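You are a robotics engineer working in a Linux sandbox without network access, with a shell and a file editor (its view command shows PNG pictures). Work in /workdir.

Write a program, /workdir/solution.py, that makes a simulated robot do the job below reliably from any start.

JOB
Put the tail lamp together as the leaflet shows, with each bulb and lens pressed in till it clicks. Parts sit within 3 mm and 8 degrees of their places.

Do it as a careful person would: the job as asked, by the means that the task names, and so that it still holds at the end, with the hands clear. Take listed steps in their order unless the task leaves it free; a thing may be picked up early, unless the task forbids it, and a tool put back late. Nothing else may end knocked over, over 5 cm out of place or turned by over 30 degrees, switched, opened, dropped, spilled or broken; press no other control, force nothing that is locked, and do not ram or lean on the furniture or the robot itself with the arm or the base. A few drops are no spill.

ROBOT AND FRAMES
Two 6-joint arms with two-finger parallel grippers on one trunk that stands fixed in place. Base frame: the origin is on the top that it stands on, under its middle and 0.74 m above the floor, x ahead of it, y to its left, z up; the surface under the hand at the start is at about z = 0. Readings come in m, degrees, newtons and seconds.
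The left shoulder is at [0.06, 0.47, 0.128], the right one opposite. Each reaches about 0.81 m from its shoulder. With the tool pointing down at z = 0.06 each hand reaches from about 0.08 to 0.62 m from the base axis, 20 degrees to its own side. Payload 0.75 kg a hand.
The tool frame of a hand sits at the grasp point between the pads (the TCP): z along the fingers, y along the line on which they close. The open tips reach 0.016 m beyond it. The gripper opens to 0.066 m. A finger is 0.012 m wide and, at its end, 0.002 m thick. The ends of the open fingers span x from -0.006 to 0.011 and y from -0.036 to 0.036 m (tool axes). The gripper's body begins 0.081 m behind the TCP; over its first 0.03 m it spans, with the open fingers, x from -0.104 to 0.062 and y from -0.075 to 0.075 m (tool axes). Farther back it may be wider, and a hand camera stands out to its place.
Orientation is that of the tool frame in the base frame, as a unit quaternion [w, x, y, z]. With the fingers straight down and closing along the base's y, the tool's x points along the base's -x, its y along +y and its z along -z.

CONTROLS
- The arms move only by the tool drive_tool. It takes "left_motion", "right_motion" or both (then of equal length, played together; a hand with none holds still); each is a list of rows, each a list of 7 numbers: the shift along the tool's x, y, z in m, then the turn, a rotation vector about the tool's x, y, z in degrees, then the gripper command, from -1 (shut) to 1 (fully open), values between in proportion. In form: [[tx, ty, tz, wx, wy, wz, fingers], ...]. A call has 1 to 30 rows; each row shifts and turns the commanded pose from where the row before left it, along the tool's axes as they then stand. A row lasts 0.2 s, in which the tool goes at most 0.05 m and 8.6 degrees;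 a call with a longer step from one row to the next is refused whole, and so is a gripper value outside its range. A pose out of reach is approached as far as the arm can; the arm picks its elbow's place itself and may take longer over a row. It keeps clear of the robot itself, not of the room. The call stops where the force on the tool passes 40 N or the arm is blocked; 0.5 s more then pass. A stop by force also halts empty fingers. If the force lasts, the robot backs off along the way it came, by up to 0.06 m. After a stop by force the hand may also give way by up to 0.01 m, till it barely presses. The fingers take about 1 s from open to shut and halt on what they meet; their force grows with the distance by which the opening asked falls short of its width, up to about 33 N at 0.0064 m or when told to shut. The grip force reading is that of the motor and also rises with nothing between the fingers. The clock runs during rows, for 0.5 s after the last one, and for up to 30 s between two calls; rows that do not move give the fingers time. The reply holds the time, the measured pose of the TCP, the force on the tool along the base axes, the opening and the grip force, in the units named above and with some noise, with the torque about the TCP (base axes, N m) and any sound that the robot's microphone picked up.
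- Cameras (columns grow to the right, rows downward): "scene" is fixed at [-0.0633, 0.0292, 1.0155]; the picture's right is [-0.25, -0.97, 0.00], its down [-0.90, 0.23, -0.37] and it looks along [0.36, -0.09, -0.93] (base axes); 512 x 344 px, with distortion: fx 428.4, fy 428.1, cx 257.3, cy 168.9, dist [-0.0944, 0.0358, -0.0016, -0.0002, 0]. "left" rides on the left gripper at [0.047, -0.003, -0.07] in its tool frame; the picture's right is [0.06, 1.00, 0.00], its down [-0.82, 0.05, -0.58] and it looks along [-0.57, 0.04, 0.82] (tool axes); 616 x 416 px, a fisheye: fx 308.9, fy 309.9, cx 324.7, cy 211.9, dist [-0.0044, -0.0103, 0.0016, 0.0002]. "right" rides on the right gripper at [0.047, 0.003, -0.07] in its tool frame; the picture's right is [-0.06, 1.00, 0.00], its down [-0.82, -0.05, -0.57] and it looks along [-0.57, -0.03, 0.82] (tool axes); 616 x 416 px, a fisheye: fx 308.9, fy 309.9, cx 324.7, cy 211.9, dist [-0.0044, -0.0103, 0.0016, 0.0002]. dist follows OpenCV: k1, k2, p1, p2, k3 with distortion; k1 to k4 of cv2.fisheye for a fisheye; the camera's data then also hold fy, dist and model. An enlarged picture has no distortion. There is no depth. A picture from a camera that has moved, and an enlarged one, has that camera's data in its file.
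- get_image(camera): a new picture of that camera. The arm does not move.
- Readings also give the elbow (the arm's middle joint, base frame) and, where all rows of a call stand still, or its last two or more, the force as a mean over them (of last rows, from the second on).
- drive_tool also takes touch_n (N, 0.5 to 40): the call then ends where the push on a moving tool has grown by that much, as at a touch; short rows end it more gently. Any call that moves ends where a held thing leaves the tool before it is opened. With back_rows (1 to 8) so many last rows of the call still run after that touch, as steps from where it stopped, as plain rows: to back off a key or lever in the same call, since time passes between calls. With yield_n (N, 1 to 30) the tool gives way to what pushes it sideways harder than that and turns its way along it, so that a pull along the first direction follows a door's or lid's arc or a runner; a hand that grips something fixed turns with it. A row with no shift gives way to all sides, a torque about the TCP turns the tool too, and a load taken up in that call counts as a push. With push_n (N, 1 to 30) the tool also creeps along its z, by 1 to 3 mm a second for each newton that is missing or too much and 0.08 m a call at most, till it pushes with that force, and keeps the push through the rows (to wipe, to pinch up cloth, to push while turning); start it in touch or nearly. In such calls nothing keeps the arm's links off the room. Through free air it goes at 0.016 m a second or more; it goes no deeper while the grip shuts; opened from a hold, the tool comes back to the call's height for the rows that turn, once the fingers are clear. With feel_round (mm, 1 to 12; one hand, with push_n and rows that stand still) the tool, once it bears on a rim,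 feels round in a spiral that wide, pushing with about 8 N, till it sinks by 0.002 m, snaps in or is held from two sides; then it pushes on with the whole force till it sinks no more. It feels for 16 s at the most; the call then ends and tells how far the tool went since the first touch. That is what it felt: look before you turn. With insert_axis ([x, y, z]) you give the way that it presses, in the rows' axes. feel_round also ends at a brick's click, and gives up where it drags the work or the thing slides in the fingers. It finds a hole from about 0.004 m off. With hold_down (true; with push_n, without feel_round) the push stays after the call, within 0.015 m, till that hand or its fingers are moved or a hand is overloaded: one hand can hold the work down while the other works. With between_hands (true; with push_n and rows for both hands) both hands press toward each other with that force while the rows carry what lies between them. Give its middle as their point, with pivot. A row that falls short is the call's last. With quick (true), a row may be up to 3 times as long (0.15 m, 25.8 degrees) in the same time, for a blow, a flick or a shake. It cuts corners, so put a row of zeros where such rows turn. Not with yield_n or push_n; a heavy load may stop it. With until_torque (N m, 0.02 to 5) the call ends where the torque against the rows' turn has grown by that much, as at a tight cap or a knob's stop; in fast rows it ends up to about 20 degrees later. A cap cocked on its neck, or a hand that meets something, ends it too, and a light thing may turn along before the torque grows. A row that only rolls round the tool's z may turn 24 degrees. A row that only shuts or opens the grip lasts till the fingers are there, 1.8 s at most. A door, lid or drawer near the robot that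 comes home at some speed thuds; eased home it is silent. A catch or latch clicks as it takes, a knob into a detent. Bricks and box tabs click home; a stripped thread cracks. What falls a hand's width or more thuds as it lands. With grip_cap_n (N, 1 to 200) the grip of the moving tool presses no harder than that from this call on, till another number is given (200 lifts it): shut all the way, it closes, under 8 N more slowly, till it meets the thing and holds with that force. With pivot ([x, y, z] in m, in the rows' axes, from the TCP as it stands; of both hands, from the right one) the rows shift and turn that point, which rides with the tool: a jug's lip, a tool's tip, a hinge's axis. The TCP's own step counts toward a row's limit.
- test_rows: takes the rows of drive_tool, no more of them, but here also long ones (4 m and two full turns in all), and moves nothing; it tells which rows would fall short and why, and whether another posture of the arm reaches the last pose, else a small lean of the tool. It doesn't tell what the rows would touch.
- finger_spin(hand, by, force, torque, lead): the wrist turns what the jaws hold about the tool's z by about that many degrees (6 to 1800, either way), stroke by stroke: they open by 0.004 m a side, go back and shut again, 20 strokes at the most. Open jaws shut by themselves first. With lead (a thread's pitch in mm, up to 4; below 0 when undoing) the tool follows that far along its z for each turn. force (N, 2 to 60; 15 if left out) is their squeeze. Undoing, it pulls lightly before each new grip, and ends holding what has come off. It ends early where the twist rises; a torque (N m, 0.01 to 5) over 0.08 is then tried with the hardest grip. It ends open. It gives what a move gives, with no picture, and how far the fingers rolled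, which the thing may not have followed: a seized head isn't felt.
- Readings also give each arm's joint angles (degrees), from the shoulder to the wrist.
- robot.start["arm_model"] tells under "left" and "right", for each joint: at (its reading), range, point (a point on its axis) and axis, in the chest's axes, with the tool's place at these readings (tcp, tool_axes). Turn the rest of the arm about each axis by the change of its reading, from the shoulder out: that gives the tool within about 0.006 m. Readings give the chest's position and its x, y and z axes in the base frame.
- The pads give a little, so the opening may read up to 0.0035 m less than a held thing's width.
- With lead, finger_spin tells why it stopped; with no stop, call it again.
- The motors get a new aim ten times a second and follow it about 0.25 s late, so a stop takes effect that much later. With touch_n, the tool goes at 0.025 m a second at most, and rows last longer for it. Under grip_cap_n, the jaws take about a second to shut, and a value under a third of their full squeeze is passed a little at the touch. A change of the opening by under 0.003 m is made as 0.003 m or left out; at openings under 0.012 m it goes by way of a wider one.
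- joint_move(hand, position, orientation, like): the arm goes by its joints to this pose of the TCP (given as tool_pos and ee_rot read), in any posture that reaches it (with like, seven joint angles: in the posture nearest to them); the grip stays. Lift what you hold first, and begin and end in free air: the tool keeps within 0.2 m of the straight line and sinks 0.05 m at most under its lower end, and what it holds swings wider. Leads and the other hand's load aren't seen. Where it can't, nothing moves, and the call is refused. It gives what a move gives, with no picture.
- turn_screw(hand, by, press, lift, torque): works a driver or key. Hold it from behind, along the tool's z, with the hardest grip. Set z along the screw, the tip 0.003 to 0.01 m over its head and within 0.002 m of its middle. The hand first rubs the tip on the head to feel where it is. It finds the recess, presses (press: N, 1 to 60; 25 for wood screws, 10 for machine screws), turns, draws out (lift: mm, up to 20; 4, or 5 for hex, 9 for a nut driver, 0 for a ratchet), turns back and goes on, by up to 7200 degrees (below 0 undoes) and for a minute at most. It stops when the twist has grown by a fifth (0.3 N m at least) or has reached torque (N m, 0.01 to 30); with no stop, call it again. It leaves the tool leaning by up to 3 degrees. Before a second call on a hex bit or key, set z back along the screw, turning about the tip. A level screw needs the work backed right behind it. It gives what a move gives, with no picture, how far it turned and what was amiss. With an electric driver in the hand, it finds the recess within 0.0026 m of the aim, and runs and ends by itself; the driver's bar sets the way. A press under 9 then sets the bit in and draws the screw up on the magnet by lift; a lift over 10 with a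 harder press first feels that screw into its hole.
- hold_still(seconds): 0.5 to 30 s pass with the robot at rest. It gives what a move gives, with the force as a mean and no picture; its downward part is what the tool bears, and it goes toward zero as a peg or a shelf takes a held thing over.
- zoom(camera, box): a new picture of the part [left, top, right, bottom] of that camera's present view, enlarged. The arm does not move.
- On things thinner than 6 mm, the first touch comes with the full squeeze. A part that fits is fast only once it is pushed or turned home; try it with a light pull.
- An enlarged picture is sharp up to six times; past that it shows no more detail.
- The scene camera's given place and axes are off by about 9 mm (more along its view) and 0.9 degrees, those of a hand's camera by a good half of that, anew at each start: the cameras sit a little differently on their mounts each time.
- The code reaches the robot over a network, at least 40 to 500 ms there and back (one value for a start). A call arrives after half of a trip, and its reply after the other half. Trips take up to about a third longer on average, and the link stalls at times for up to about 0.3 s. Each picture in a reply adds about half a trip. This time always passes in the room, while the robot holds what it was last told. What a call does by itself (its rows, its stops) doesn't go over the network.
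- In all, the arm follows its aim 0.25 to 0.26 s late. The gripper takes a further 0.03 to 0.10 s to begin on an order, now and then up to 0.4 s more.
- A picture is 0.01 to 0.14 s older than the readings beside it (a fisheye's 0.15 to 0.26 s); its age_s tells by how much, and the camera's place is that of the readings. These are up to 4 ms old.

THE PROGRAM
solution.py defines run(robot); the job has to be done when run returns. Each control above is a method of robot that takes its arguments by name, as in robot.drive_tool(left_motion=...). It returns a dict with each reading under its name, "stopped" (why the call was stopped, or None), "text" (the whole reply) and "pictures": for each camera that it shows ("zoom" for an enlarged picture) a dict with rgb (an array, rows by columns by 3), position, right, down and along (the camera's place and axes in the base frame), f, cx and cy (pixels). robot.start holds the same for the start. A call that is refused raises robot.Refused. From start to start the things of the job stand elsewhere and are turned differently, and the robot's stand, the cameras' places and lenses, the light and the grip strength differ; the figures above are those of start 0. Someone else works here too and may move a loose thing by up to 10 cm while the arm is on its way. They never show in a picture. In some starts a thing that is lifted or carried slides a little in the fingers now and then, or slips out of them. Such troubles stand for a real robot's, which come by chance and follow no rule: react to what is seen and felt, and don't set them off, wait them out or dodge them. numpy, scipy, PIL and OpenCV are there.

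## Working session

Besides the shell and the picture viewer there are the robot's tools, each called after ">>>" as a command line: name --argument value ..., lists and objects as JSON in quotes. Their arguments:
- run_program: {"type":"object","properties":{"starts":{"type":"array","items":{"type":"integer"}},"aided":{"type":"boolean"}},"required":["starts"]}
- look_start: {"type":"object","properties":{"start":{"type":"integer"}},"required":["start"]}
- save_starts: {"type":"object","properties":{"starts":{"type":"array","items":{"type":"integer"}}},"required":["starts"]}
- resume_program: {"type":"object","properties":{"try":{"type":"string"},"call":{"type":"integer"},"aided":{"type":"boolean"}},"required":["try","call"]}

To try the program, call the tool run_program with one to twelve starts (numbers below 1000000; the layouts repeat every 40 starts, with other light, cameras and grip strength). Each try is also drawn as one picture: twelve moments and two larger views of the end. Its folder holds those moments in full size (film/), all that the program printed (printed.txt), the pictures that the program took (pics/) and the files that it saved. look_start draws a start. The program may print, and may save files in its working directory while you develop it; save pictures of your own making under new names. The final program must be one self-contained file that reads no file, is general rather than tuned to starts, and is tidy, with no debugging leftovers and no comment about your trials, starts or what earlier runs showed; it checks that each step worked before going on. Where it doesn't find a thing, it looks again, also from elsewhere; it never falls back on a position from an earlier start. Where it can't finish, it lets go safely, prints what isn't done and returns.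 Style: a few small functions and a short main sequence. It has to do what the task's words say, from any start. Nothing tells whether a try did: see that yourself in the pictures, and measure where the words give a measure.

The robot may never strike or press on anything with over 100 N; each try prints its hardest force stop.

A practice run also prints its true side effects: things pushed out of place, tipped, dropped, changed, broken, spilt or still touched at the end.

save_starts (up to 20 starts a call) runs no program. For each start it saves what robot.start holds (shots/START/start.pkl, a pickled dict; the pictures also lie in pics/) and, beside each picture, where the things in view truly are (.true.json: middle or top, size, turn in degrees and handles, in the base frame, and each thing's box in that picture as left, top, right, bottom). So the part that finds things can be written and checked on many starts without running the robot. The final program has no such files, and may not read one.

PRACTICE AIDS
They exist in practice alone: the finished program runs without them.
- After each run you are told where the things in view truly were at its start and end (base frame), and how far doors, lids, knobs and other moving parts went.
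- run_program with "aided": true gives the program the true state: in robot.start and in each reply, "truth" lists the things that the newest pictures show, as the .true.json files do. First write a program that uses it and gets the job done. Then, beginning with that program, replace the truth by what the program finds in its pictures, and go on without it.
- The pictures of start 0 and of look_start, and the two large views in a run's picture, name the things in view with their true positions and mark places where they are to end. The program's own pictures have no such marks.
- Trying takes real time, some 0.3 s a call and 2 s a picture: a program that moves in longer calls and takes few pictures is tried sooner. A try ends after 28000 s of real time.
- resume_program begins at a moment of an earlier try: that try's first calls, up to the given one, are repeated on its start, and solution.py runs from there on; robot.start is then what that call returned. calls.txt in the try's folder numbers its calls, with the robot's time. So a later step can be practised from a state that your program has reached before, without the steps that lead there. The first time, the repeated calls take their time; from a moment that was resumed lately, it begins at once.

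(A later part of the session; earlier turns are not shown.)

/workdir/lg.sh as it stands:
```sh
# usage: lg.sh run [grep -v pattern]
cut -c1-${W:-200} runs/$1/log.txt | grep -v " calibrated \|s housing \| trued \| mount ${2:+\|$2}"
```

```bash
cd /workdir && sh lg.sh 018_start6 spot | sed -n '12,40p';  sh lg.sh 018_start29 spot | sed -n '12,50p'
```

```text
75 187s examined reflector 0.98 [401.7 -10.8  12.4] [ 0. -0.  1.] TRUE [404. -13.  13.] 151.0 0 [0.0, 0.026]
75 187s plan reflector right True 1.98 0 0 [312.2  32.2  20.9]
78 192s pregrasp reflector 0.98 0.97 [-0.6 -0.1 -0.3 -0.1 -0.1 -0. ]
88 207s gripped reflector 42.5 19.0 [-0.1 -1.  -0.3  0.3 -0.   0. ]
92 217s measured reflector 0.91 [-0.9  1.3  1.1  0.4  0.2 -0.1] [   1.2   -0.3   48.5    0.5   -0.5 -179.8] TRUE [316.  30.  61.] -90.0 0 [0.047, 0.074]
94 219s measured reflector 0.89 [-1.7 -0.2 -0.1 -0.1 -0.2 -0.2] [  0.7   0.6  50.3   0.2  -0.2 180. ] TRUE [316.  31.  63.] -90.0 0 [0.05, 0.076]
101 228s measured reflector 0.91 [-1.7 -0.1  0.   0.  -0.1 -0.2] [  2.2   0.2  31.8   0.3   0.2 179.8] TRUE [317.  30.  44.] -90.0 0 [0.031, 0.057]
108 237s measured reflector 0.9 [-1.8 -0.2 -0.4 -0.2 -0.3 -0.2] [  1.9   0.8  34.6   0.7  -0.2 179.8] TRUE [317.  31.  47.] -90.0 0 [0.034, 0.06]
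115 246s measured reflector 0.88 [-1.8 -1.   0.4 -0.1  0.1  0.1] [   2.     1.7   33.8   -0.    -0.  -179.9] TRUE [317.  31.  46.] -90.0 0 [0.033, 0.059]
118 249s measured reflector 0.9 [-1.6 -0.  -0.4  0.2 -0.1 -0.1] [   1.    -0.1   33.8   -0.8   -1.  -180. ] TRUE [316.  30.  46.] -90.0 1 [0.033, 0.06]
119 252s lowered [-1.9, -3.1, 9.4] [-0.8  1.3  9.1]
120 252s measured reflector 0.9 [-1.5  0.2  0.5  0.8 -0.3  0. ] [   0.7    1.1   30.4   -0.2   -0.6 -179.9] TRUE [316.  31.  43.] -90.0 1 [0.029, 0.056]
128 262s measured reflector 0.91 [-1.6 -0.4 -0.3  0.2 -0.3 -0.4] [  1.5   0.4  34.7   0.6   0.6 179.6] TRUE [317.  30.  47.] -90.0 1 [0.034, 0.061]
135 271s measured reflector 0.9 [-1.3 -0.1 -0.4  0.2  0.1 -0. ] [  1.6   0.3  31.    0.2   0.6 179.9] TRUE [317.  30.  44.] -90.0 0 [0.03, 0.057]
142 280s measured reflector 0.9 [-1.6  0.1  0.1 -0.  -0.3  0. ] [   0.8   -1.4   32.1   -0.7   -0.4 -179.9] TRUE [316.  28.  45.] -90.0 1 [0.031, 0.058]
149 289s measured reflector 0.89 [-1.7 -0.4  0.2 -0.1 -0.  -0.1] [  2.7   0.7  36.8  -0.3  -0.2 179.8] TRUE [318.  31.  49.] -90.0 0 [0.036, 0.062]
150 292s lowered [-8.2, -13.2, 5.0] [ 0.6  3.  10.8]
151 292s measured reflector 0.88 [-1.8  0.3 -0.1  1.  -0.4  0. ] [   2.4    2.6   31.6    0.1   -0.3 -179.9] TRUE [317.  32.  44.] -90.0 0 [0.031, 0.057]
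159 302s measured reflector 0.86 [-1.2 -0.3 -0.3  0.   0.1  0. ] [  1.9  -0.3  33.1   0.1   0.  179.9] TRUE [317.  30.  46.] -90.0 0 [0.033, 0.059]
162 305s measured reflector 0.88 [-1.8 -0.1  0.  -0.1 -0.4 -0.1] [  2.7  -0.3  34.7   0.2  -0.3 179.9] TRUE [318.  30.  47.] -90.0 0 [0.034, 0.06]
169 314s measured reflector 0.9 [-1.7 -0.5  0.   0.   0.1 -0.2] [  2.7   0.9  37.2  -0.1   0.  179.8] TRUE [318.  31.  50.] -90.0 0 [0.037, 0.063]
176 323s measured reflector 0.89 [-1.8 -0.4 -0.1 -0.1 -0.3 -0.2] [  2.1  -0.6  31.9   0.9   0.2 179.9] TRUE [317.  29.  44.] -90.0 1 [0.031, 0.058]
177 326s lowered [-4.0, -6.9, 7.0] [ 2.2  1.1 10.8]
178 326s measured reflector 0.88 [-1.8 -0.3 -0.   0.6 -0.2 -0.1] [  4.    1.4  31.6  -0.5  -0.1 179.9] TRUE [319.  31.  44.] -90.0 0 [0.031, 0.057]
183 332s measured reflector 0.9 [-1.6 -0.1 -0.8  0.1 -0.2  0.2] [   0.2    0.3   33.7   -0.3   -0.1 -179.8] TRUE [315.  30.  46.] -90.0 0 [0.033, 0.059]
190 341s measured reflector 0.89 [-1.4 -0.3 -0.3  0.1  0.1 -0.2] [  0.7   1.1  31.4   0.1   0.4 179.8] TRUE [316.  31.  44.] -90.0 0 [0.031, 0.057]
197 350s measured reflector 0.89 [-1.7  0.3  0.1 -0.1 -0.3 -0.1] [  0.5  -0.2  33.6   0.6  -0.2 180. ] TRUE [316.  30.  46.] -90.0 0 [0.033, 0.059]
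204 359s measured reflector 0.91 [-1.6 -0.3 -0.1  0.  -0.  -0.1] [  0.3  -1.   34.8   0.2   0.4 179.9] TRUE [315.  29.  47.] -90.0 0 [0.034, 0.061]
205 361s lowered [0.2, -0.1, 2.4] [-1.2  0.5  0. ]
74 164s examined reflector 0.98 [309.  288.   13.6] [0. 0. 1.] TRUE [301. 288.  13.] -161.0 0 [0.0, 0.026]
74 164s plan reflector left True 1.55 0 0 [271.9 -20.2  20.9]
77 168s pregrasp reflector 0.96 0.96 [-0.1 -0.5  0.2 -0.1 -0.1 -0. ]
82 176s gripped reflector 42.4 18.6 [ 0.4  0.6  0.3 -0.2 -0.   0.2]
85 182s measured reflector 0.94 [-0.1  1.7 -0.4 -0.   0.1  0.2] [-3.   0.7 50.2 -0.3  0.3  0.2] TRUE [263. -20.  63.] 90.0 1 [0.049, 0.076]
87 184s measured reflector 0.94 [-0.4  0.1  0.8  0.   0.1 -0.3] [-0.9  0.8 51.   0.2  0.  -0.4] TRUE [264. -19.  63.] 90.0 0 [0.05, 0.076]
90 187s measured reflector 0.92 [-0.5  1.1 -0.2 -0.1 -0.4 -0.1] [-1.   1.4 34.1 -0.1 -0.3 -0.2] TRUE [264. -19.  47.] 90.0 0 [0.033, 0.06]
94 191s measured reflector 0.93 [-1.   0.8  0.1 -0.2  0.1  0.1] [-0.6  1.  34.2 -0.1  0.2  0.2] TRUE [265. -19.  47.] 90.0 1 [0.033, 0.06]
101 198s measured reflector 0.93 [-1.1  0.6  0.9 -0.1 -0.1 -0.1] [-0.1 -0.6 36.9 -0.3 -0.1 -0.2] TRUE [265. -20.  49.] 90.0 0 [0.035, 0.062]
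102 201s lowered [1.9, -5.3, 3.0] [ 0.6 -0.6  0.4]
103 201s measured reflector 0.93 [-0.6  1.  -0.6  0.1 -0.3 -0.1] [ 0.1  0.4 20.7 -0.  -0.4  0.1] TRUE [265. -20.  33.] 90.0 0 [0.02, 0.046]
106 205s in place reflector 0.91 [-0.2  0.7  0.2  0.2 -0.1  0. ] TRUE [265. -20.  33.] 90.0 0 [0.02, 0.046]
111 212s examined stop bulb 0.87 [105.1 292.1  12.3] [-0.  1. -0.] TRUE [ 98. 292.  13.] -162.0 90 [0.0, 0.026]
111 212s plan stop bulb left False 300.94 0 0 [367.2  -2.4  13.5]
114 223s pregrasp stop bulb 0.88 0.85 [ 1.2  0.9 -0.3  0.1 -0.1  0.1]
121 233s gripped stop bulb 24.2 17.4 [ 0.5  0.2 -0.6 -0.3  0.1  0.3]
135 263s examined stop bulb 0.89 [391.   -4.7  13.6] [-0.1  1.   0. ] TRUE [384.  -2.  13.] 96.0 90 [-0.002, 0.028]
135 263s plan stop bulb right False 298.89 5 5 [367.2  -2.4  13.5]
138 274s pregrasp stop bulb 0.83 0.85 [-0.9 -0.7  0.   0.   0.   0.3]
142 280s gripped stop bulb 24.4 19.1 [ 0.6 -0.8 -0.3  0.1 -0.  -0.1]
154 301s examined stop bulb 0.86 [391.7  -3.7  12.7] [0.1 1.  0. ] TRUE [384.   1.  13.] -84.0 90 [-0.001, 0.027]
154 301s plan stop bulb right False 299.7 5 5 [367.2  -2.4  13.5]
157 311s pregrasp stop bulb 0.83 0.84 [ 0.4  0.  -0.1  0.2  0.1  0.2]
166 324s gripped stop bulb 24.2 17.8 [ 0.8 -1.   1.8  0.1  0.2  0.1]
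179 345s examined stop bulb 0.86 [388.9  -1.9  12.2] [0.3 1.  0. ] TRUE [382.   2.  13.] -83.0 90 [-0.003, 0.029]
179 345s plan stop bulb right False 300.25 5 5 [367.2  -2.4  13.5]
182 356s pregrasp stop bulb 0.85 0.84 [ 1.1  0.2 -0.4  0.1  0.1 -0. ]
186 362s gripped stop bulb 24.2 19.3 [ 0.4 -0.  -0.7  0.2  0.   0. ]
197 378s examined stop bulb 0.85 [388.6   1.1  12.6] [0.3 1.  0. ] TRUE [382.   4.  13.] -83.0 90 [-0.003, 0.029]
197 378s plan stop bulb left False 299.8 5 5 [367.2  -2.4  13.5]
201 393s pregrasp stop bulb 0.88 0.67 [ 2.4 -0.5  0.8 -0.   0.1  0.6]
207 402s gripped stop bulb 24.2 19.7 [ 0.1 -0.2 -0.5 -0.1  0.1  0.2]
218 420s examined stop bulb 0.88 [389.1   0.9  13.2] [0.3 1.  0. ] TRUE [382.   1.  13.] -83.0 90 [-0.003, 0.029]
218 420s plan stop bulb right False 299.21 5 5 [367.2  -2.4  13.5]
222 435s pregrasp stop bulb 0.84 0.56 [-3.4 -0.6 -0.2  0.1 -0.6  0.4]
225 440s gripped stop bulb 24.2 19.2 [ 0.4  0.3  0.2  0.   0.1 -0.1]
238 462s examined stop bulb 0.87 [390.5  -0.1  12.4] [0.3 1.  0. ] TRUE [383.   4.  13.] -83.0 90 [-0.003, 0.029]
238 462s plan stop bulb left False 300.07 5 5 [367.2  -2.4  13.5]
242 477s pregrasp stop bulb 0.87 0.5 [ 3.6 -1.   0.6 -0.  -0.1  0.8]
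```

```bash
cd /workdir && ls && wc -l src/*.py && cat build.sh lg.sh ed.py
```

```text
ba.py
build.sh
cal2.pkl
dev.py
devlib.py
ed.py
exp.py
exp_land.py
exp_reach.py
fix.pkl
hmodel.py
land.pkl
layouts.py
lg.sh
old
parts.pkl
pics
runs
sheet.py
shots
solution.py
src
start0
t10.py
t11.py
t12.py
t13.py
t14.py
t15.py
t16.py
t17.py
t18.py
t19.py
t20.py
t21.py
t22.py
t23.py
t24.py
t25.py
t26.py
t27.py
t28.py
t29.py
t30.py
t31.py
t32.py
t8.py
t9.py
v
vis.py
   66 src/a_geom.py
  223 src/b_vision.py
   94 src/c_shapes.py
  133 src/d_arm.py
  114 src/e_bench.py
  195 src/f_find.py
  119 src/g_plan.py
  195 src/h_work.py
   37 src/z_log.py
 1176 total
cd /workdir; cat src/[a-y]_*.py src/z_log.py $1 > solution.py; python3 -c "import ast;ast.parse(open('solution.py').read())"; python3 -m pyflakes solution.py 2>/dev/null | head
# usage: lg.sh run [grep -v pattern]
cut -c1-${W:-200} runs/$1/log.txt | grep -v " calibrated \|s housing \| trued \| mount ${2:+\|$2}"
def sub(p,old,new,cnt=1):
    p='/workdir/src/'+[f for f in __import__('os').listdir('/workdir/src') if f.startswith(p)][0] if len(p)==1 else p
    s=open(p).read(); assert old in s,(p,old); open(p,'w').write(s.replace(old,new,cnt))
def between(p,a,b,new):
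    p='/workdir/src/'+[f for f in __import__('os').listdir('/workdir/src') if f.startswith(p)][0] if len(p)==1 else p
    s=open(p).read(); i=s.index(a); j=s.index(b,i) if b else len(s); open(p,'w').write(s[:i]+new+s[j:])
```

```bash
cd /workdir && cat src/a_geom.py src/b_vision.py src/c_shapes.py
```

```text
"""Puts the tail lamp together: reflector, stop bulb, amber bulbs, stop lens, indicator lenses.

Lengths are in mm, angles in degrees, and poses are 4 x 4 matrices in the base frame.
"""
from collections import namedtuple
from contextlib import suppress
from functools import cache
from itertools import product

import cv2
import numpy as np
from numpy.linalg import inv, norm
from scipy.optimize import least_squares
from scipy.spatial import ConvexHull
from scipy.spatial.transform import Rotation


# ---------------------------------------------------------------- geometry

def frame(rot=np.eye(3), pos=(0, 0, 0)):
    pose = np.eye(4)
    pose[:3, :3], pose[:3, 3] = rot, pos
    return pose


def shift(x=0, y=0, z=0):
    pose = np.zeros((*np.broadcast(x, y, z).shape, 4, 4)) + np.eye(4)
    pose[..., 0, 3], pose[..., 1, 3], pose[..., 2, 3] = x, y, z
    return pose


def turn(axis, angle):
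    i, j = {'x': (1, 2), 'y': (2, 0), 'z': (0, 1)}[axis]
    pose = np.zeros((*np.shape(angle), 4, 4)) + np.eye(4)
    pose[..., i, i] = pose[..., j, j] = np.cos(np.radians(angle))
    pose[..., j, i] = np.sin(np.radians(angle))
    pose[..., i, j] = -pose[..., j, i]
    return pose


def twist(v):
    """The pose given by a shift and a rotation vector."""
    return frame(Rotation.from_rotvec(v[3:], degrees=True).as_matrix(), v[:3])


def untwist(pose):
    return np.r_[pose[:3, 3], Rotation.from_matrix(pose[:3, :3]).as_rotvec(degrees=True)]


def apply(pose, points):
    return np.asarray(points) @ pose[:3, :3].T + pose[:3, 3]


def unit(v):
    return v / (norm(v, axis=-1, keepdims=True) + 1e-12)


def heading(v):
    return np.degrees(np.arctan2(v[1], v[0]))


def angle(a, b):
    return np.degrees(np.arccos(np.clip(unit(np.array(a)) @ unit(np.array(b)), -1, 1)))


DOWN = turn('y', 180)


# ---------------------------------------------------------------- matching shapes to pictures

# Brightness and warmth (red less blue) of the materials that always look the same.
LOOKS = {'table': (0, 0), 'wood': (0, 1), 'wall': (-1, -0.2), 'floor': (0.5, 0), 'finger': (-2, 0), 'paper': (2, 0),
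         'amber': (0, 3), 'red': (0, 3), 'glass': (1, -0.3)}


class Shape:
    """A union of convex solids, each given as a material and its corners, with points along their edges.

    Solids whose material is 'hollow' are cut out of the others instead, from the outside in.
    """

    def __init__(self, solids, spacing=3):
        self.materials = np.array([material for material, _ in solids])
        self.corners = np.vstack([corners for _, corners in solids]).astype(float)
        self.planes, ends, shares, first = [], [], [], 0
        for _, corners in solids:
            hull = ConvexHull(corners)
            self.planes.append(np.unique(hull.equations.round(5), axis=0))
            for face, side in np.argwhere(hull.neighbors > np.arange(hull.nsimplex)[:, None]):
                if hull.equations[face, :3] @ hull.equations[hull.neighbors[face, side], :3] < 0.999:
                    a, b = np.delete(hull.simplices[face], side) + first
                    count = max(1, round(norm(self.corners[a] - self.corners[b]) / spacing))
                    ends += [(a, b)] * count
                    shares += list((np.arange(count) + 0.5) / count)
            first += len(corners)
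        self.ends, self.shares = np.array(ends), np.array(shares)[:, None]
        start, end = self.corners[self.ends.T]
        self.points, self.tangents = start + (end - start) * self.shares, unit(end - start)
        self.middle = (self.corners.min(0) + self.corners.max(0)) / 2
        self.radius = norm(self.corners - self.middle, axis=1).max()


def cast(bodies, eye, rays):
    """The distance and the material that each ray meets first; bodies are pairs of a shape and a pose."""
    depth, material = np.full(len(rays), np.inf), np.full(len(rays), 'table', 'U12')
    for shape, pose in bodies:
        origin, local = apply(inv(pose), eye), (rays @ pose[:3, :3]).T
        spans = []
        for planes, name in zip(shape.planes, shape.materials):
            slope = planes[:, :3] @ local + 1e-12
            reach = -(planes @ np.r_[origin, 1])[:, None] / slope
            spans.append((np.where(slope < 0, reach, -np.inf).max(0), np.where(slope < 0, np.inf, reach).min(0), name))
        hollows = [span for span in spans if span[2] == 'hollow']
        for near, far, name in spans[:len(spans) - len(hollows)]:
            wall = near
            for enter, leave, _ in hollows:
                wall = np.where((enter < wall) & (wall < leave), leave, wall)
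            hit = (wall < far) & (far > 0) & (wall < depth)
            depth[hit], material[hit] = wall[hit], np.where(wall > near, 'hollow', name)[hit]
    return depth, material


def given_pose(picture):
    u, _, vt = np.linalg.svd(np.array([picture['right'], picture['down'], picture['along']]).T)
    return frame(u @ vt, np.array(picture['position']) * 1000)


class View:
    """A picture, the pose of its camera, and the bodies of the arms as they stood."""

    def __init__(self, picture, pose, arms=()):
        self.pose, self.arms, self.rgb = pose, arms, np.asarray(picture['rgb'], np.float32)
        self.focal = np.array([picture['f'], picture.get('fy', picture['f'])])
        self.centre = np.array([picture['cx'], picture['cy']]) - 0.5
        self.fisheye, self.dist = picture.get('model') == 'fisheye', picture.get('dist', np.zeros(5))
        self.size = np.array(self.rgb.shape[1::-1])

    @property
    def eye(self):
        return self.pose[:3, 3]

    def project(self, points):
        local = apply(inv(self.pose), points)
        flat, depth = local[..., :2], local[..., 2:]
        if self.fisheye:
            angle = np.arctan2(norm(flat, axis=-1, keepdims=True), depth)
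            flat = unit(flat) * angle * np.polyval([*self.dist[::-1], 1], angle ** 2)
        else:
            k1, k2, p1, p2, k3 = self.dist
            flat = flat / np.maximum(depth, 0.01)
            square = np.minimum((flat ** 2).sum(-1, keepdims=True), 2)
            flat = flat * (np.polyval([k3, k2, k1, 1], square) + 2 * flat @ [[p2], [p1]]) + square * [p2, p1]
        return flat * self.focal + self.centre

    def shows(self, points):
        pixels = self.project(points)
        return ((pixels > 3) & (pixels < self.size - 4)).all(-1) & (unit(points - self.eye) @ self.pose[:3, 2] > 0.5)

    def scale(self, point):
        """Pixels to the mm at a point."""
        return norm(self.project(point + self.pose[:3, 0]) - self.project(point))

    def tones(self, pixels, blur):
        """Brightness, warmth and a level to measure contrast by, at these pixels."""
        rgb = cv2.GaussianBlur(128 * (self.rgb / 128) ** 1.5, (0, 0), blur)
        rgb = cv2.remap(rgb, pixels.astype(np.float32), None, cv2.INTER_CUBIC, borderMode=cv2.BORDER_REPLICATE)
        grey = rgb.mean(-1)
        return np.stack([grey, 2 * (rgb[..., 0] - rgb[..., 2])], -1), grey + 25


def outline(view, shape, pose, others=()):
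    """The edge points that show between two materials: indices, sideways directions and the change of look."""
    points = apply(pose, shape.points)
    index = np.flatnonzero(view.shows(points))
    sight = points[index] - view.eye
    depth = norm(sight, axis=1)
    side = unit(np.cross(sight, shape.tangents[index] @ pose[:3, :3].T))
    (near_a, a), (near_b, b) = (cast([(shape, pose), *others], view.eye, unit(sight + side * s)) for s in (0.1, -0.1))
    keep = (a != b) & (np.minimum(near_a, near_b) > depth - 1.5)
    look_a, look_b = (np.array([LOOKS.get(m, (np.nan, np.nan)) for m in names[keep]]).reshape(-1, 2) for names in (a, b))
    return index[keep], side[keep], np.nan_to_num(unit(look_a - look_b))


def shares(normals):
    """Weights that add up to 1 and make the edges of each direction count alike."""
    normals = unit(normals)
    return (normals @ inv(normals.T @ normals + np.eye(2)) * normals).sum(1) / 2


Match = namedtuple('Match', 'index pixels normal offset weight')
Fit = namedtuple('Fit', 'pose quality')


def match(view, shape, pose, others, reach):
    """The three strongest edges of the picture within reach of each outline point; normals are scaled to give mm."""
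    index, side, change = outline(view, shape, pose, [*view.arms, *others])
    if not len(index):
        return Match(index, side[:, :2], side[:, :2], side, side)
    points, scale = apply(pose, shape.points[index]), view.scale(apply(pose, shape.middle))
    pixels = view.project(points)
    normal = unit(view.project(points + shape.tangents[index] @ pose[:3, :3].T * 0.1) - pixels)[:, ::-1] * (1, -1)
    normal *= np.sign(((view.project(points + side) - pixels) * normal).sum(1))[:, None]
    step = max(2, reach * scale) / 12
    steps, blur = np.arange(-14, 15) * step, max(0.7, 1.5 * step)
    tones, level = view.tones(pixels[:, None] + normal[:, None] * steps[:, None], blur)
    slope = np.gradient(tones, steps, axis=1) / level.mean(1)[:, None, None] * np.hypot(blur, 1) * 2.5
    edge = np.where(change.any(1)[:, None], (slope * change[:, None]).sum(2), norm(slope, axis=2))
    before, here, after = edge[:, :-2], edge[:, 1:-1], edge[:, 2:]
    peaks = np.where((here >= before) & (here > after) & (here > 0.03), here, 0)
    offset = steps[1:-1] + step * np.clip(0.5 * (before - after) / np.minimum(before - 2 * here + after, -1e-9), -1, 1)
    best = np.arange(len(index))[:, None], np.argsort(-peaks)[:, :3]
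    return Match(index, pixels, normal / scale, offset[best] / scale, np.minimum(peaks[best] / 0.15, 1))


def fit(views, shape, pose, slack, others=(), reaches=(4, 2.5, 1.5, 0.7), axes=None, play=0.7):
    """Moves a shape till its outline lies on the pictures' edges; quality is the share of the outline that does.

    Slack is how far it may be expected to shift along and turn about the given axes, and play how far the other
    cameras may be off against the first. At each reach, the best of many nearby trials is kept.
    """
    axes = shift(*apply(pose, shape.middle)) if axes is None else axes

    def poses(v):
        moved = axes @ twist(v[:6] * slack) @ inv(axes) @ pose
        return [moved] + [shift(*view.pose[:3, :2] @ off * play) @ moved for view, off in zip(views[1:], v[6:].reshape(-1, 2))]

    def outline_shift(v):
        return np.concatenate([((view.project(apply(seen, shape.points[m.index])) - m.pixels) * m.normal).sum(1)
                               for view, seen, m in zip(views, poses(v), matches)])

    v, random = np.zeros(4 + 2 * len(views)), np.random.default_rng(0)
    for reach in reaches:
        matches = [match(view, shape, seen, others, reach) for view, seen in zip(views, poses(v))]
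        offset, weight = np.vstack([m.offset for m in matches]), np.vstack([m.weight for m in matches])
        if len(weight) < 12:
            return Fit(pose, 0)
        trust = np.vstack([m.weight * min(1, 60 / (1 + len(m.index))) for m in matches]) / (0.4 * reach) ** 2
        share = np.concatenate([shares(m.normal) for m in matches]) / len(views)
        prior = np.eye(len(v))
        slope = np.array([outline_shift(v + e) for e in prior * 1e-5]) * 1e5
        trials = random.multivariate_normal(0 * v, inv(slope * share @ slope.T / (0.25 * reach) ** 2 + prior), round(10 * reach ** 2))
        trials[0] = 0
        for width in np.array([0.3, 0.25, 0.2, 0.15, 0.15]) * max(reach, 1.5):
            error = (trials @ slope)[..., None] - offset
            pull = trust / (1 + (error / width) ** 2) ** 2
            trials -= np.linalg.solve(slope * pull.sum(2)[:, None] @ slope.T + prior,
                                      ((pull * error).sum(2) @ slope.T + v + trials)[..., None])[..., 0]
        agreement = (weight / (1 + (((trials @ slope)[..., None] - offset) / width) ** 4)).max(2) @ share
        best = np.argmax(agreement - 0.01 * ((v + trials) ** 2).sum(1))
        v = v + trials[best]
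    return Fit(poses(v)[0], float(agreement[best]))


def search(view, shape, poses, span, cell):
    """Slides each of the poses over the table by up to span; gives the best places as Fits, the best first."""
    middle = apply(poses[0], shape.middle)
    inner, outer = round(span / cell), round(2 * shape.radius / cell)
    axis = np.arange(-inner - outer, inner + outer + 1) * cell
    ground = middle + np.stack(np.broadcast_arrays(axis[:, None], axis, 0), -1)
    tones, level = view.tones(view.project(ground), max(0.7, 0.8 * cell * view.scale(middle)))
    free = np.isinf(cast(view.arms, view.eye, unit(ground - view.eye).reshape(-1, 3))[0]).reshape(level.shape)
    shown = cv2.erode(np.float32(free & view.shows(ground)), np.ones((5, 5)))
    slope = np.stack(np.gradient(tones, axis=(0, 1)), -1) * (3 * shown / level)[..., None, None]

    @cache
    def response(angle, *change):
        across, along = (slope @ turn('z', angle)[:2, k].astype('f') for k in (0, 1))
        edge = across @ np.float32(change) if any(change) else norm(across, axis=2)
        return np.clip((edge - 0.7 * norm(along, axis=2)) / 0.25, -0.4, 1)

    def flattened(points):
        return (view.eye + (points - view.eye) * (middle[2] - view.eye[2]) / (points - view.eye)[:, 2:] - middle)[:, :2]

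    scores = np.zeros((len(poses), 2 * inner + 1, 2 * inner + 1), 'f')
    for score, pose in zip(scores, poses):
        index, side, change = outline(view, shape, pose)
        points = apply(pose, shape.points[index])
        spots = flattened(points)
        normal = (flattened(points + shape.tangents[index] @ pose[:3, :3].T) - spots)[:, ::-1] * (1, -1)
        normal *= np.sign(((flattened(points + side) - spots) * normal).sum(1))[:, None]
        picks = np.searchsorted(np.cumsum(shares(normal)), (np.arange(100) + 0.5) / 100)
        for k, count in zip(*np.unique(picks[picks < len(index)], return_counts=True)):
            i, j = np.clip(np.round(spots[k] / cell).astype(int) + outer, 0, 2 * outer)
            window = response(round(heading(normal[k]) / 15) * 15, *change[k].round(1))
            score += window[i:i + len(score), j:j + len(score)] * (count / 100)
    top = 0.99 * scores.max(0) + 0.01 * cv2.GaussianBlur(scores.max(0), (0, 0), 2)
    peaks = np.argwhere((top == cv2.dilate(top, np.ones((int(shape.radius / cell / 2) * 2 + 1,) * 2))) & (top > 0.1))
    found = [Fit(shift(*(p - inner) * cell) @ poses[scores[:, p[0], p[1]].argmax()], top[p[0], p[1]]) for p in peaks]
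    return sorted(found, key=lambda f: -f.quality)[:8] or [Fit(poses[0], 0)]


# ---------------------------------------------------------------- the things

def ring(half_x, half_y, z, cut=0, x=0, y=0):
    """The corners of a level rectangle, cut off by so much."""
    return [(x + i * a, y + j * b, z) for i in (-1, 1) for j in (-1, 1) for a, b in ((half_x - cut, half_y), (half_x, half_y - cut))]


def block(half_x, half_y, low, high, cut=0, x=0, y=0):
    return ring(half_x, half_y, low, cut, x, y) + ring(half_x, half_y, high, cut, x, y)


def housing_shape():
    solids = [('wood', block(49.9, 140, 0.8, 10)), ('wall', block(32, 119.1, 15.6, 19.3)), ('floor', block(26, 113.1, 19, 20.85))]
    for s in (-1, 1):
        section = (30.9, 19), (30.9, 32.4), (28, 32.4), (26, 26.4), (26, 19)
        solids.append(('wall', [(s * x, y, z) for x, z in section for y in (-118, 118)]))
        for section in (((118, 19), (118, 32.4), (115.1, 32.4), (113.1, 26.4), (113.1, 19)),
                        ((63.05, 19), (63.05, 26.4), (61.05, 32.4), (56.05, 32.4), (54.05, 26.4), (54.05, 19))):
            solids.append(('wall', [(x, s * y, z) for y, z in section for x in (-30, 30)]))
    for half_x, half_y, y in ((5.5, 11, 0), (5.05, 8.5, SIDE_SOCKET), (5.05, 8.5, -SIDE_SOCKET)):
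        solids += [('socket', block(half_x, half_y, 20.85, 31.3, y=y)), ('socket top', block(half_x, half_y, 31.3, 31.4, y=y))]
    return Shape(solids, 4)


def bulb_shape(glass, profile, base, half_thick, half_wide):
    """A bulb that stands on the tip of its wedge; the profile gives the glass's radius by height."""
    around = np.radians(np.arange(0, 360, 20))
    return Shape([(glass, [(r * np.cos(a), r * np.sin(a), z) for z, r in profile for a in around]),
                  (base, ring(half_thick - 0.5, half_wide - 0.7, 0) + block(half_thick, half_wide, 1.6, 12.5))], 1.2)


def lens_shape(colour, half_y, height):
    return Shape([(colour, block(25.7, half_y - 3.3, 0, 8, 4)),
                  (colour, ring(29, half_y, 7, 5.5) + ring(27.7, half_y - 1.3, height - 1.7, 3.4) + ring(26.7, half_y - 2.3, height, 2.9))])


def fingers(gap):
    """Each finger tapers to its tip, and its inner face leans inward."""
    return [('finger', [(x, s * (gap / 2 + y), TIP) for x in (-2.9, 7.1) for y in (0, 1.7)]
             + [(x, s * (gap / 2 + y), -62) for x in (-31.2, 22.3) for y in (8, 37)]) for s in (-1, 1)]


@cache
def hand_shape(gap):
    """The fingers as they are, and the rest of the hand with some room to spare."""
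    body = block(46, 79, -115, -77, x=8), block(39, 30, -139, -84, x=-69), block(22, 24, -115, -80, x=46), block(39, 39, -225, -111)
    return Shape(fingers(gap) + [('arm', corners) for corners in body], 10)


SIDE_SOCKET, TIP, WIDEST = 88.05, 16, 66
HOUSING = housing_shape()
RACK = Shape([('wood', block(27.5, 80, 0, 8))] + [('rack', block(9, half, 8, 21, y=y)) for y, half in ((-50, 11), (0, 14), (50, 11))], 4)
LEAFLET = Shape([('paper', ring(96, 210, 0) + ring(1, 210, 265, x=38))], 10)
REFLECTOR = Shape([('chrome', ring(11, 17, 0) + block(21.6, 48.1, 19.2, 25.9, 5)), ('rim', block(21.6, 48.1, 25.9, 26, 5)),
                   ('hollow', ring(9.5, 15.5, 2) + block(19.5, 46, 21, 26.02, 4)), ('hollow', block(6, 11.8, -0.02, 2.02))], 2.5)
STOP_BULB = bulb_shape('glass', ((12.1, 8.15), (24.1, 13.1), (34, 13), (41, 10.35), (45.8, 3.5)), 'wedge', 2.55, 7.9)
AMBER_BULB = bulb_shape('amber', ((12, 4.75), (19.6, 7.6), (31.1, 7.45), (34.9, 6.05), (37.7, 2.3)), 'amber', 1.35, 4.75)
STOP_LENS, INDICATOR_LENS = lens_shape('red', 57, 45.7), lens_shape('amber', 28, 39)

FOREARM = Shape([('arm', block(30, 45, -25, 300))], 25)
SHOULDER_TOP = Shape([('arm', block(50, 60, 250, 310, x=30))], 60)
ROOM = Shape([('table', block(900, 900, -200, 0)), ('room', block(900, 200, 0, 900, y=-812)), ('room', block(200, 900, 0, 900, x=900)),
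              ('arm', block(30, 30, 0, 900, 17)), ('arm', block(50, 50, 0, 60, 29))]
             + [('arm', corners) for y in (-470, 470) for corners in (block(106, 106, 0, 25, 62, 60, y), block(80, 80, 0, 165, 47, 60, y))], 900)


class Part(namedtuple('Part', 'name shape tint period width grip bites squeeze y hover entry rest seat')):
    """A part: its colour, after how many degrees of yaw it looks the same, how it is held, and where it goes.

    It is held across its width at the height grip, with the fingertips one of bites beyond. Its foot clears all in
    the housing at the height hover, enters its place at entry, slides in freely down to rest, and is home at seat.
    """

    @property
    def is_bulb(self):
        return 'bulb' in self.name

    def resting(self, roll=0):
        """Its pose on the table at the origin."""
        if not self.is_bulb:
            return np.eye(4)
        return shift(z=self.width / 2) @ turn('x', 90) @ turn('z', roll) @ shift(*-self.shape.middle)


GREY, AMBER, RED = (0, 0), (0.24, 0.23), (0.48, 0)
PARTS = [Part('reflector', REFLECTOR, GREY, 180, 43, 22, (6, 4), 20, 0, 50, 31.4, 20.85, 20.85),
         Part('stop bulb', STOP_BULB, GREY, 360, 26, 29, (8, 6, 4), 20, 0, 58, 31.4, 21.3, 20.2),
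         Part('left amber bulb', AMBER_BULB, AMBER, 360, 15, 25.5, (5.5, 4.2, 3), 20, SIDE_SOCKET, 52, 31.4, 21.3, 20.2),
         Part('right amber bulb', AMBER_BULB, AMBER, 360, 15, 25.5, (5.5, 4.2, 3), 20, -SIDE_SOCKET, 52, 31.4, 21.3, 20.2),
         Part('stop lens', STOP_LENS, RED, 180, 57, 30, (8, 4), 30, 0, 80, 47, 28, 25.4),
         Part('left indicator lens', INDICATOR_LENS, AMBER, 90, 57, 25, (8, 4), 30, SIDE_SOCKET, 82, 32.4, 28, 25.4),
         Part('right indicator lens', INDICATOR_LENS, AMBER, 90, 57, 25, (8, 4), 30, -SIDE_SOCKET, 82, 32.4, 28, 25.4)]
```

```bash
cd /workdir && cat src/d_arm.py src/e_bench.py
```

```text
# ---------------------------------------------------------------- the arms

LOW, HIGH = np.array([(-40, -70, 25, -165, 15, -171), (76.2, 67, 165, 165, 122, 171)])    # joint range in use
FRICTION = np.array([0.28, 0.66, 0.45, 0.1, 0.1, 0.28])      # how far a moving joint trails its aim
SAG = np.array([0, 2.36, 1.65, 2.5, 2, 0]) / 1000            # how far a joint hangs, by its lever
GIVE = np.array([1.33, 0.216, 0.252, 5.7, 1.55, 5.7]) / 1000   # how far a joint gives way, by its torque
PARK = np.array([5, -15, 90, 0, 90, 0])


class Trouble(Exception):
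    """A step did not go as meant."""


class Arm:
    """One arm. Its true joint angles q are the read ones plus zero; mount is the camera's pose on the tool."""

    def __init__(self, robot, name):
        self.robot, self.name, self.side = robot, name, 1 if name == 'left' else -1
        self.zero, self.aim, self.adrift, self.opening, self.load = np.zeros(6), None, True, WIDEST, None
        self.drag, self.trim, self.snaps = np.zeros(6), np.zeros((2, 6)), 0
        self.note(robot.start)
        self.mount = self.given_mount = inv(self.tool) @ given_pose(robot.start['pictures'][name])

    @property
    def q(self):
        return self.read + self.zero

    @property
    def tool(self):
        return self.fk(self.q)

    def links(self, q):
        upper = shift(60, 470 * self.side, 128) @ turn('z', -self.side * q[0]) @ turn('y', q[1])
        fore = upper @ shift(60, 0, 300) @ turn('y', q[2])
        wrist = fore @ shift(z=300) @ turn('z', -self.side * q[3]) @ turn('y', q[4])
        return upper, fore, wrist, wrist @ turn('z', -self.side * q[5]) @ shift(z=199.7)

    def fk(self, q):
        return self.links(q)[3]

    def ik(self, tool):
        """The joint angles for a tool pose, or for an array of them."""
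        x, y, z = np.moveaxis((tool @ (0, 0, -199.7, 1))[..., :3] - (60, 470 * self.side, 128), -1, 0)
        upper = np.hypot(60, 300)
        bend = np.arccos(np.clip((x * x + y * y + z * z - upper ** 2 - 300 ** 2) / (600 * upper), -1, 1))
        pitch = np.arctan2(np.hypot(x, y), z) - np.arctan2(300 * np.sin(bend), upper + 300 * np.cos(bend))
        swing, pitch, bend, crank = heading((x, y)), np.degrees(pitch), np.degrees(bend), heading((300, 60))
        rest = np.moveaxis(turn('y', -pitch - bend) @ turn('z', -swing) @ tool, (-2, -1), (0, 1))
        roll, tip, spin = heading(rest[:, 2]), heading((rest[2, 2], np.hypot(*rest[:2, 2]))), heading((-rest[2, 0], rest[2, 1]))
        return np.stack([-self.side * swing, pitch - crank, bend + crank, -self.side * roll, tip, -self.side * spin], -1)

    def reaches(self, q):
        return ((LOW < q - self.zero) & (q - self.zero < HIGH)).all()

    def levers(self, q):
        """Each joint's torque (N mm) for a force of 1 N that the tool exerts downward."""
        upper, fore, wrist, tool = self.links(q)
        axes = [(0, 0, 1), upper[:3, 1], fore[:3, 1], -self.side * fore[:3, 2], wrist[:3, 1], -self.side * tool[:3, 2]]
        return -np.cross(axes, [(tool - link)[:3, 3] for link in (upper, upper, fore, wrist, wrist, wrist)])[:, 2]

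    def bodies(self, q, gap=None):
        upper, fore, _, tool = self.links(q)
        return [(hand_shape(round(self.gap if gap is None else gap)), tool), (FOREARM, fore), (SHOULDER_TOP, upper)]

    def note(self, reply):
        w, *xyz = reply[self.name + '_ee_rot']
        self.read = self.ik(frame(Rotation.from_quat([*xyz, w]).as_matrix(), np.array(reply[self.name + '_tool_pos']) * 1000))
        self.gap, self.reply = reply[self.name + '_finger_gap'] * 1000, reply

    def anchor(self):
        """Commands the present pose outright, so that the aim, from which all rows count, is known."""
        self.aim = self.read - SAG * self.levers(self.read)
        pose = self.fk(self.aim)
        *xyz, w = Rotation.from_matrix(pose[:3, :3]).as_quat().tolist()
        self.note(self.robot.joint_move(hand=self.name, position=(pose[:3, 3] / 1000).tolist(), orientation=[w, *xyz],
                                        like=np.insert(self.aim, 2, 0).tolist()))
        self.adrift = False

    def steps(self, start, end):
        """The rows, in mm, that turn all joints evenly from start to end."""
        count = 1
        while True:
            poses = [self.fk(q) for q in np.linspace(start, end, count + 1)]
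            steps = np.array([untwist(inv(a) @ b) for a, b in zip(poses, poses[1:])])
            excess = max(norm(steps[:, :3], axis=1).max() / 45, norm(steps[:, 3:], axis=1).max() / 8.4)
            if excess <= 1:
                return list(steps)
            count = int(count * excess) + 1

    def send(self, aims, **options):
        """Leads the arm's aim through these read joint angles, and counts the snaps that are heard."""
        steps = [step for pair in zip([self.aim, *aims], aims) for step in self.steps(*pair)]
        rows = [[*(step[:3] / 1000).tolist(), *step[3:].tolist(), 2 * self.opening / WIDEST - 1] for step in steps]
        self.aim = aims[-1]
        for first in range(0, len(rows), 30):
            self.note(self.robot.drive_tool(**{self.name + '_motion': rows[first:first + 30]}, **options))
            self.snaps += self.reply['text'].count('snap')
            if self.reply['stopped'] or 'out of reach' in self.reply['text']:
                self.aim, self.adrift = self.read, True
                raise Trouble(self.reply['stopped'] or 'a pose was out of reach')

    def follow(self, path, push=0):
        """Moves through these joint angles, making up for sag and friction, and comes to rest, pushing down by so many N."""
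        aims, last, self.drag = [], self.q, np.zeros(6)
        for q in path:
            self.drag, last = np.clip(self.drag + (q - last) / 0.1, -1, 1), q
            lag = FRICTION * self.drag + np.where(self.drag > 0, *self.trim) * abs(self.drag)
            aims.append(q - self.zero + (GIVE * push - SAG) * self.levers(q) + lag)
        self.send(aims + [aims[-1], aims[-1] - lag])
        log('moved', self.name, push, goal=path[-1] - self.zero, read=self.read, aim=self.aim, drag=self.drag, trim=self.trim, force=self.reply[self.name + '_force'])

    def line(self, start, end, step=10):
        """Joint angles along the straight way between two tool poses."""
        way = untwist(inv(start) @ end)
        count = int(max(norm(way[:3]), 3 * norm(way[3:])) / step) + 1
        return [self.ik(start @ twist(way * k / count)) for k in range(1, count + 1)]

    def glide(self, tool, step=10, push=0):
        self.follow(self.line(self.tool, tool, step), push)

    def settle(self, tool, tolerance=0.8):
        """Goes straight to a pose, and corrects till the fingertips are within tolerance; learns the friction from it."""
        for _ in range(6):
            self.glide(tool)
            self.trim = np.clip(self.trim + 0.25 * np.maximum([self.drag, -self.drag], 0) * (self.ik(tool) - self.q), -0.4, 0.4)
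            if norm(apply(self.tool, (0, 0, TIP)) - apply(tool, (0, 0, TIP))) < tolerance:
                break

    def grip(self, opening, **options):
        self.opening = min(opening, WIDEST)
        self.send([self.aim], **options)


# ---------------------------------------------------------------- the bench: what is where, and ways round it

def clearance(bodies, obstacles, least=30):
    """How near the bodies come to the obstacles, if nearer than least."""
    points = np.vstack([apply(pose, np.vstack([shape.corners, shape.points])) for shape, pose in bodies])
    for shape, pose in obstacles:
        near = apply(inv(pose), points[norm(points - apply(pose, shape.middle), axis=1) < shape.radius + least])
        for planes in shape.planes if len(near) else ():
            least = (planes[:, :3] @ near.T + planes[:, 3:]).max(0).min(initial=least)
    return least


class Bench:
    def __init__(self, robot):
        self.robot, self.arms = robot, [Arm(robot, 'left'), Arm(robot, 'right')]
        self.scene = View(robot.start['pictures']['scene'], given_pose(robot.start['pictures']['scene']))
        self.things = {}                                     # name: (shape, pose)
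        self.random = np.random.default_rng(0)

    @property
    def housing(self):
        return self.things['housing'][1]

    def pose(self, part):
        return self.bodies_by_name()[part.name][1]

    def middle(self, part):
        return apply(self.pose(part), part.shape.middle)

    def put(self, part, pose):
        self.things[part.name] = part.shape, pose

    def seats(self, part, height):
        """The two poses in which a part fits its place, with its foot at this height."""
        return self.housing @ shift(0, part.y, height) @ turn('z', (0, 180))

    def other(self, arm):
        return self.arms[arm is self.arms[0]]

    def bodies_by_name(self):
        return self.things | {arm.load.part.name: (arm.load.part.shape, arm.tool @ arm.load.pose) for arm in self.arms if arm.load}

    def bodies(self, *but):
        """All things, held or not, but for those named."""
        return [body for name, body in self.bodies_by_name().items() if name not in but]

    def look(self, arm, point, radius):
        """An enlarged view of what lies within radius of a point, by an arm's camera or, with no arm, the scene's."""
        name = arm.name if arm else 'scene'
        whole = View(self.robot.start['pictures'][name], arm.tool @ arm.mount) if arm else self.scene
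        half = np.clip(radius * whole.scale(point), 35, whole.size.min() / 2)
        middle = np.clip(whole.project(point), half, whole.size - half)
        picture = self.robot.zoom(camera=name, box=np.r_[middle - half, middle + half].round().astype(int).tolist())['pictures']['zoom']
        if not arm:
            return View(picture, whole.pose, [body for each in self.arms for body in each.bodies(each.q)])
        arm.read, other = arm.ik(given_pose(picture) @ inv(arm.given_mount)), self.other(arm)
        return View(picture, arm.tool @ arm.mount, [(Shape(fingers(arm.gap), 99), arm.tool), *other.bodies(other.q)])

    def obstacles(self, arm):
        other = self.other(arm)
        return [(ROOM, np.eye(4)), *other.bodies(other.q), *self.bodies(arm.load and arm.load.part.name)]

    def room_for(self, arm, path):
        """The least clearance of an arm and its load along a path; none at all if that is out of reach."""
        if not all(arm.reaches(q) for q in path):
            return -np.inf
        bodies = [body for q in path for body in arm.bodies(q)]
        bodies += [(arm.load.part.shape, arm.fk(q) @ arm.load.pose) for q in path if arm.load]
        return clearance(bodies, self.obstacles(arm))

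    def travel(self, arm, goal):
        """Takes the arm through free air to these joint angles, by way of another posture if need be."""
        if arm.adrift:
            arm.anchor()

        def room(path):
            poses = [arm.fk(q) for q in path]
            low = min(apply(tool, (0, 0, TIP))[2] for tool in poses) - min(60, arm.tool[2, 3] - 22, arm.fk(goal)[2, 3] - 22)
            return self.room_for(arm, path) if low > 0 else -np.inf

        def leg(start, end):
            return list(np.linspace(start, end, int(abs(end - start)[:5].sum() / 3 + abs(end - start)[5] / 8) + 2)[1:])

        start = np.clip(arm.q, LOW + arm.zero + 0.1, HIGH + arm.zero - 0.1)
        margin = min(12, max(0, room([goal]) - 2), self.room_for(arm, [start]) - 2)
        for attempt in range(250):
            spread = min(1, attempt / 60) * np.array([25, 20, 25, 30, 30, 80])
            via = start + (goal - start) * self.random.uniform(0, 1, 6) + self.random.normal(0, spread) - spread * [0, 0.4, 0.4, 0, 0, 0]
            stops = [via, via, goal] if attempt else [goal]
            if room(stops[:1]) > margin and room(leg(start, stops[0])) > margin and room(leg(stops[0], goal)) > margin:
                return arm.follow(stops)
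        raise Trouble('found no free way')

    def park(self, arm):
        if abs(arm.q - PARK).max() > 5:
            self.travel(arm, PARK)

    def vantage(self, arm, point, distance, cost, spare=45):
        """Moves the arm's camera to a free view of a point: the one whose line of sight and posture cost least."""
        sight = unit(apply(arm.mount, (0, -27, 100)) - arm.mount[:3, 3])
        choices = []
        for yaw, lean, side in product(range(0, 360, 15), range(-60, 61, 10), (-20, 0, 20)):
            tool = turn('z', yaw) @ turn('x', side) @ turn('y', lean) @ DOWN
            way = tool[:3, :3] @ sight
            q = arm.ik(shift(*point - apply(tool, arm.mount[:3, 3] + sight * distance)) @ tool)
            if arm.reaches(q) and way[2] < -0.3:
                choices.append((cost(way, q) + abs(side) / 4 + abs(q - arm.q).max() / 20, q, way))
        for _, q, way in sorted(choices, key=lambda choice: choice[0]):
            hidden = cast(self.obstacles(arm), point - way * distance, way[None])[0] < distance - spare
            if not hidden and arm.fk(q)[2, 3] > 60 and self.room_for(arm, [q]) > 16:
                return self.travel(arm, q)
        raise Trouble('found no free view')
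```

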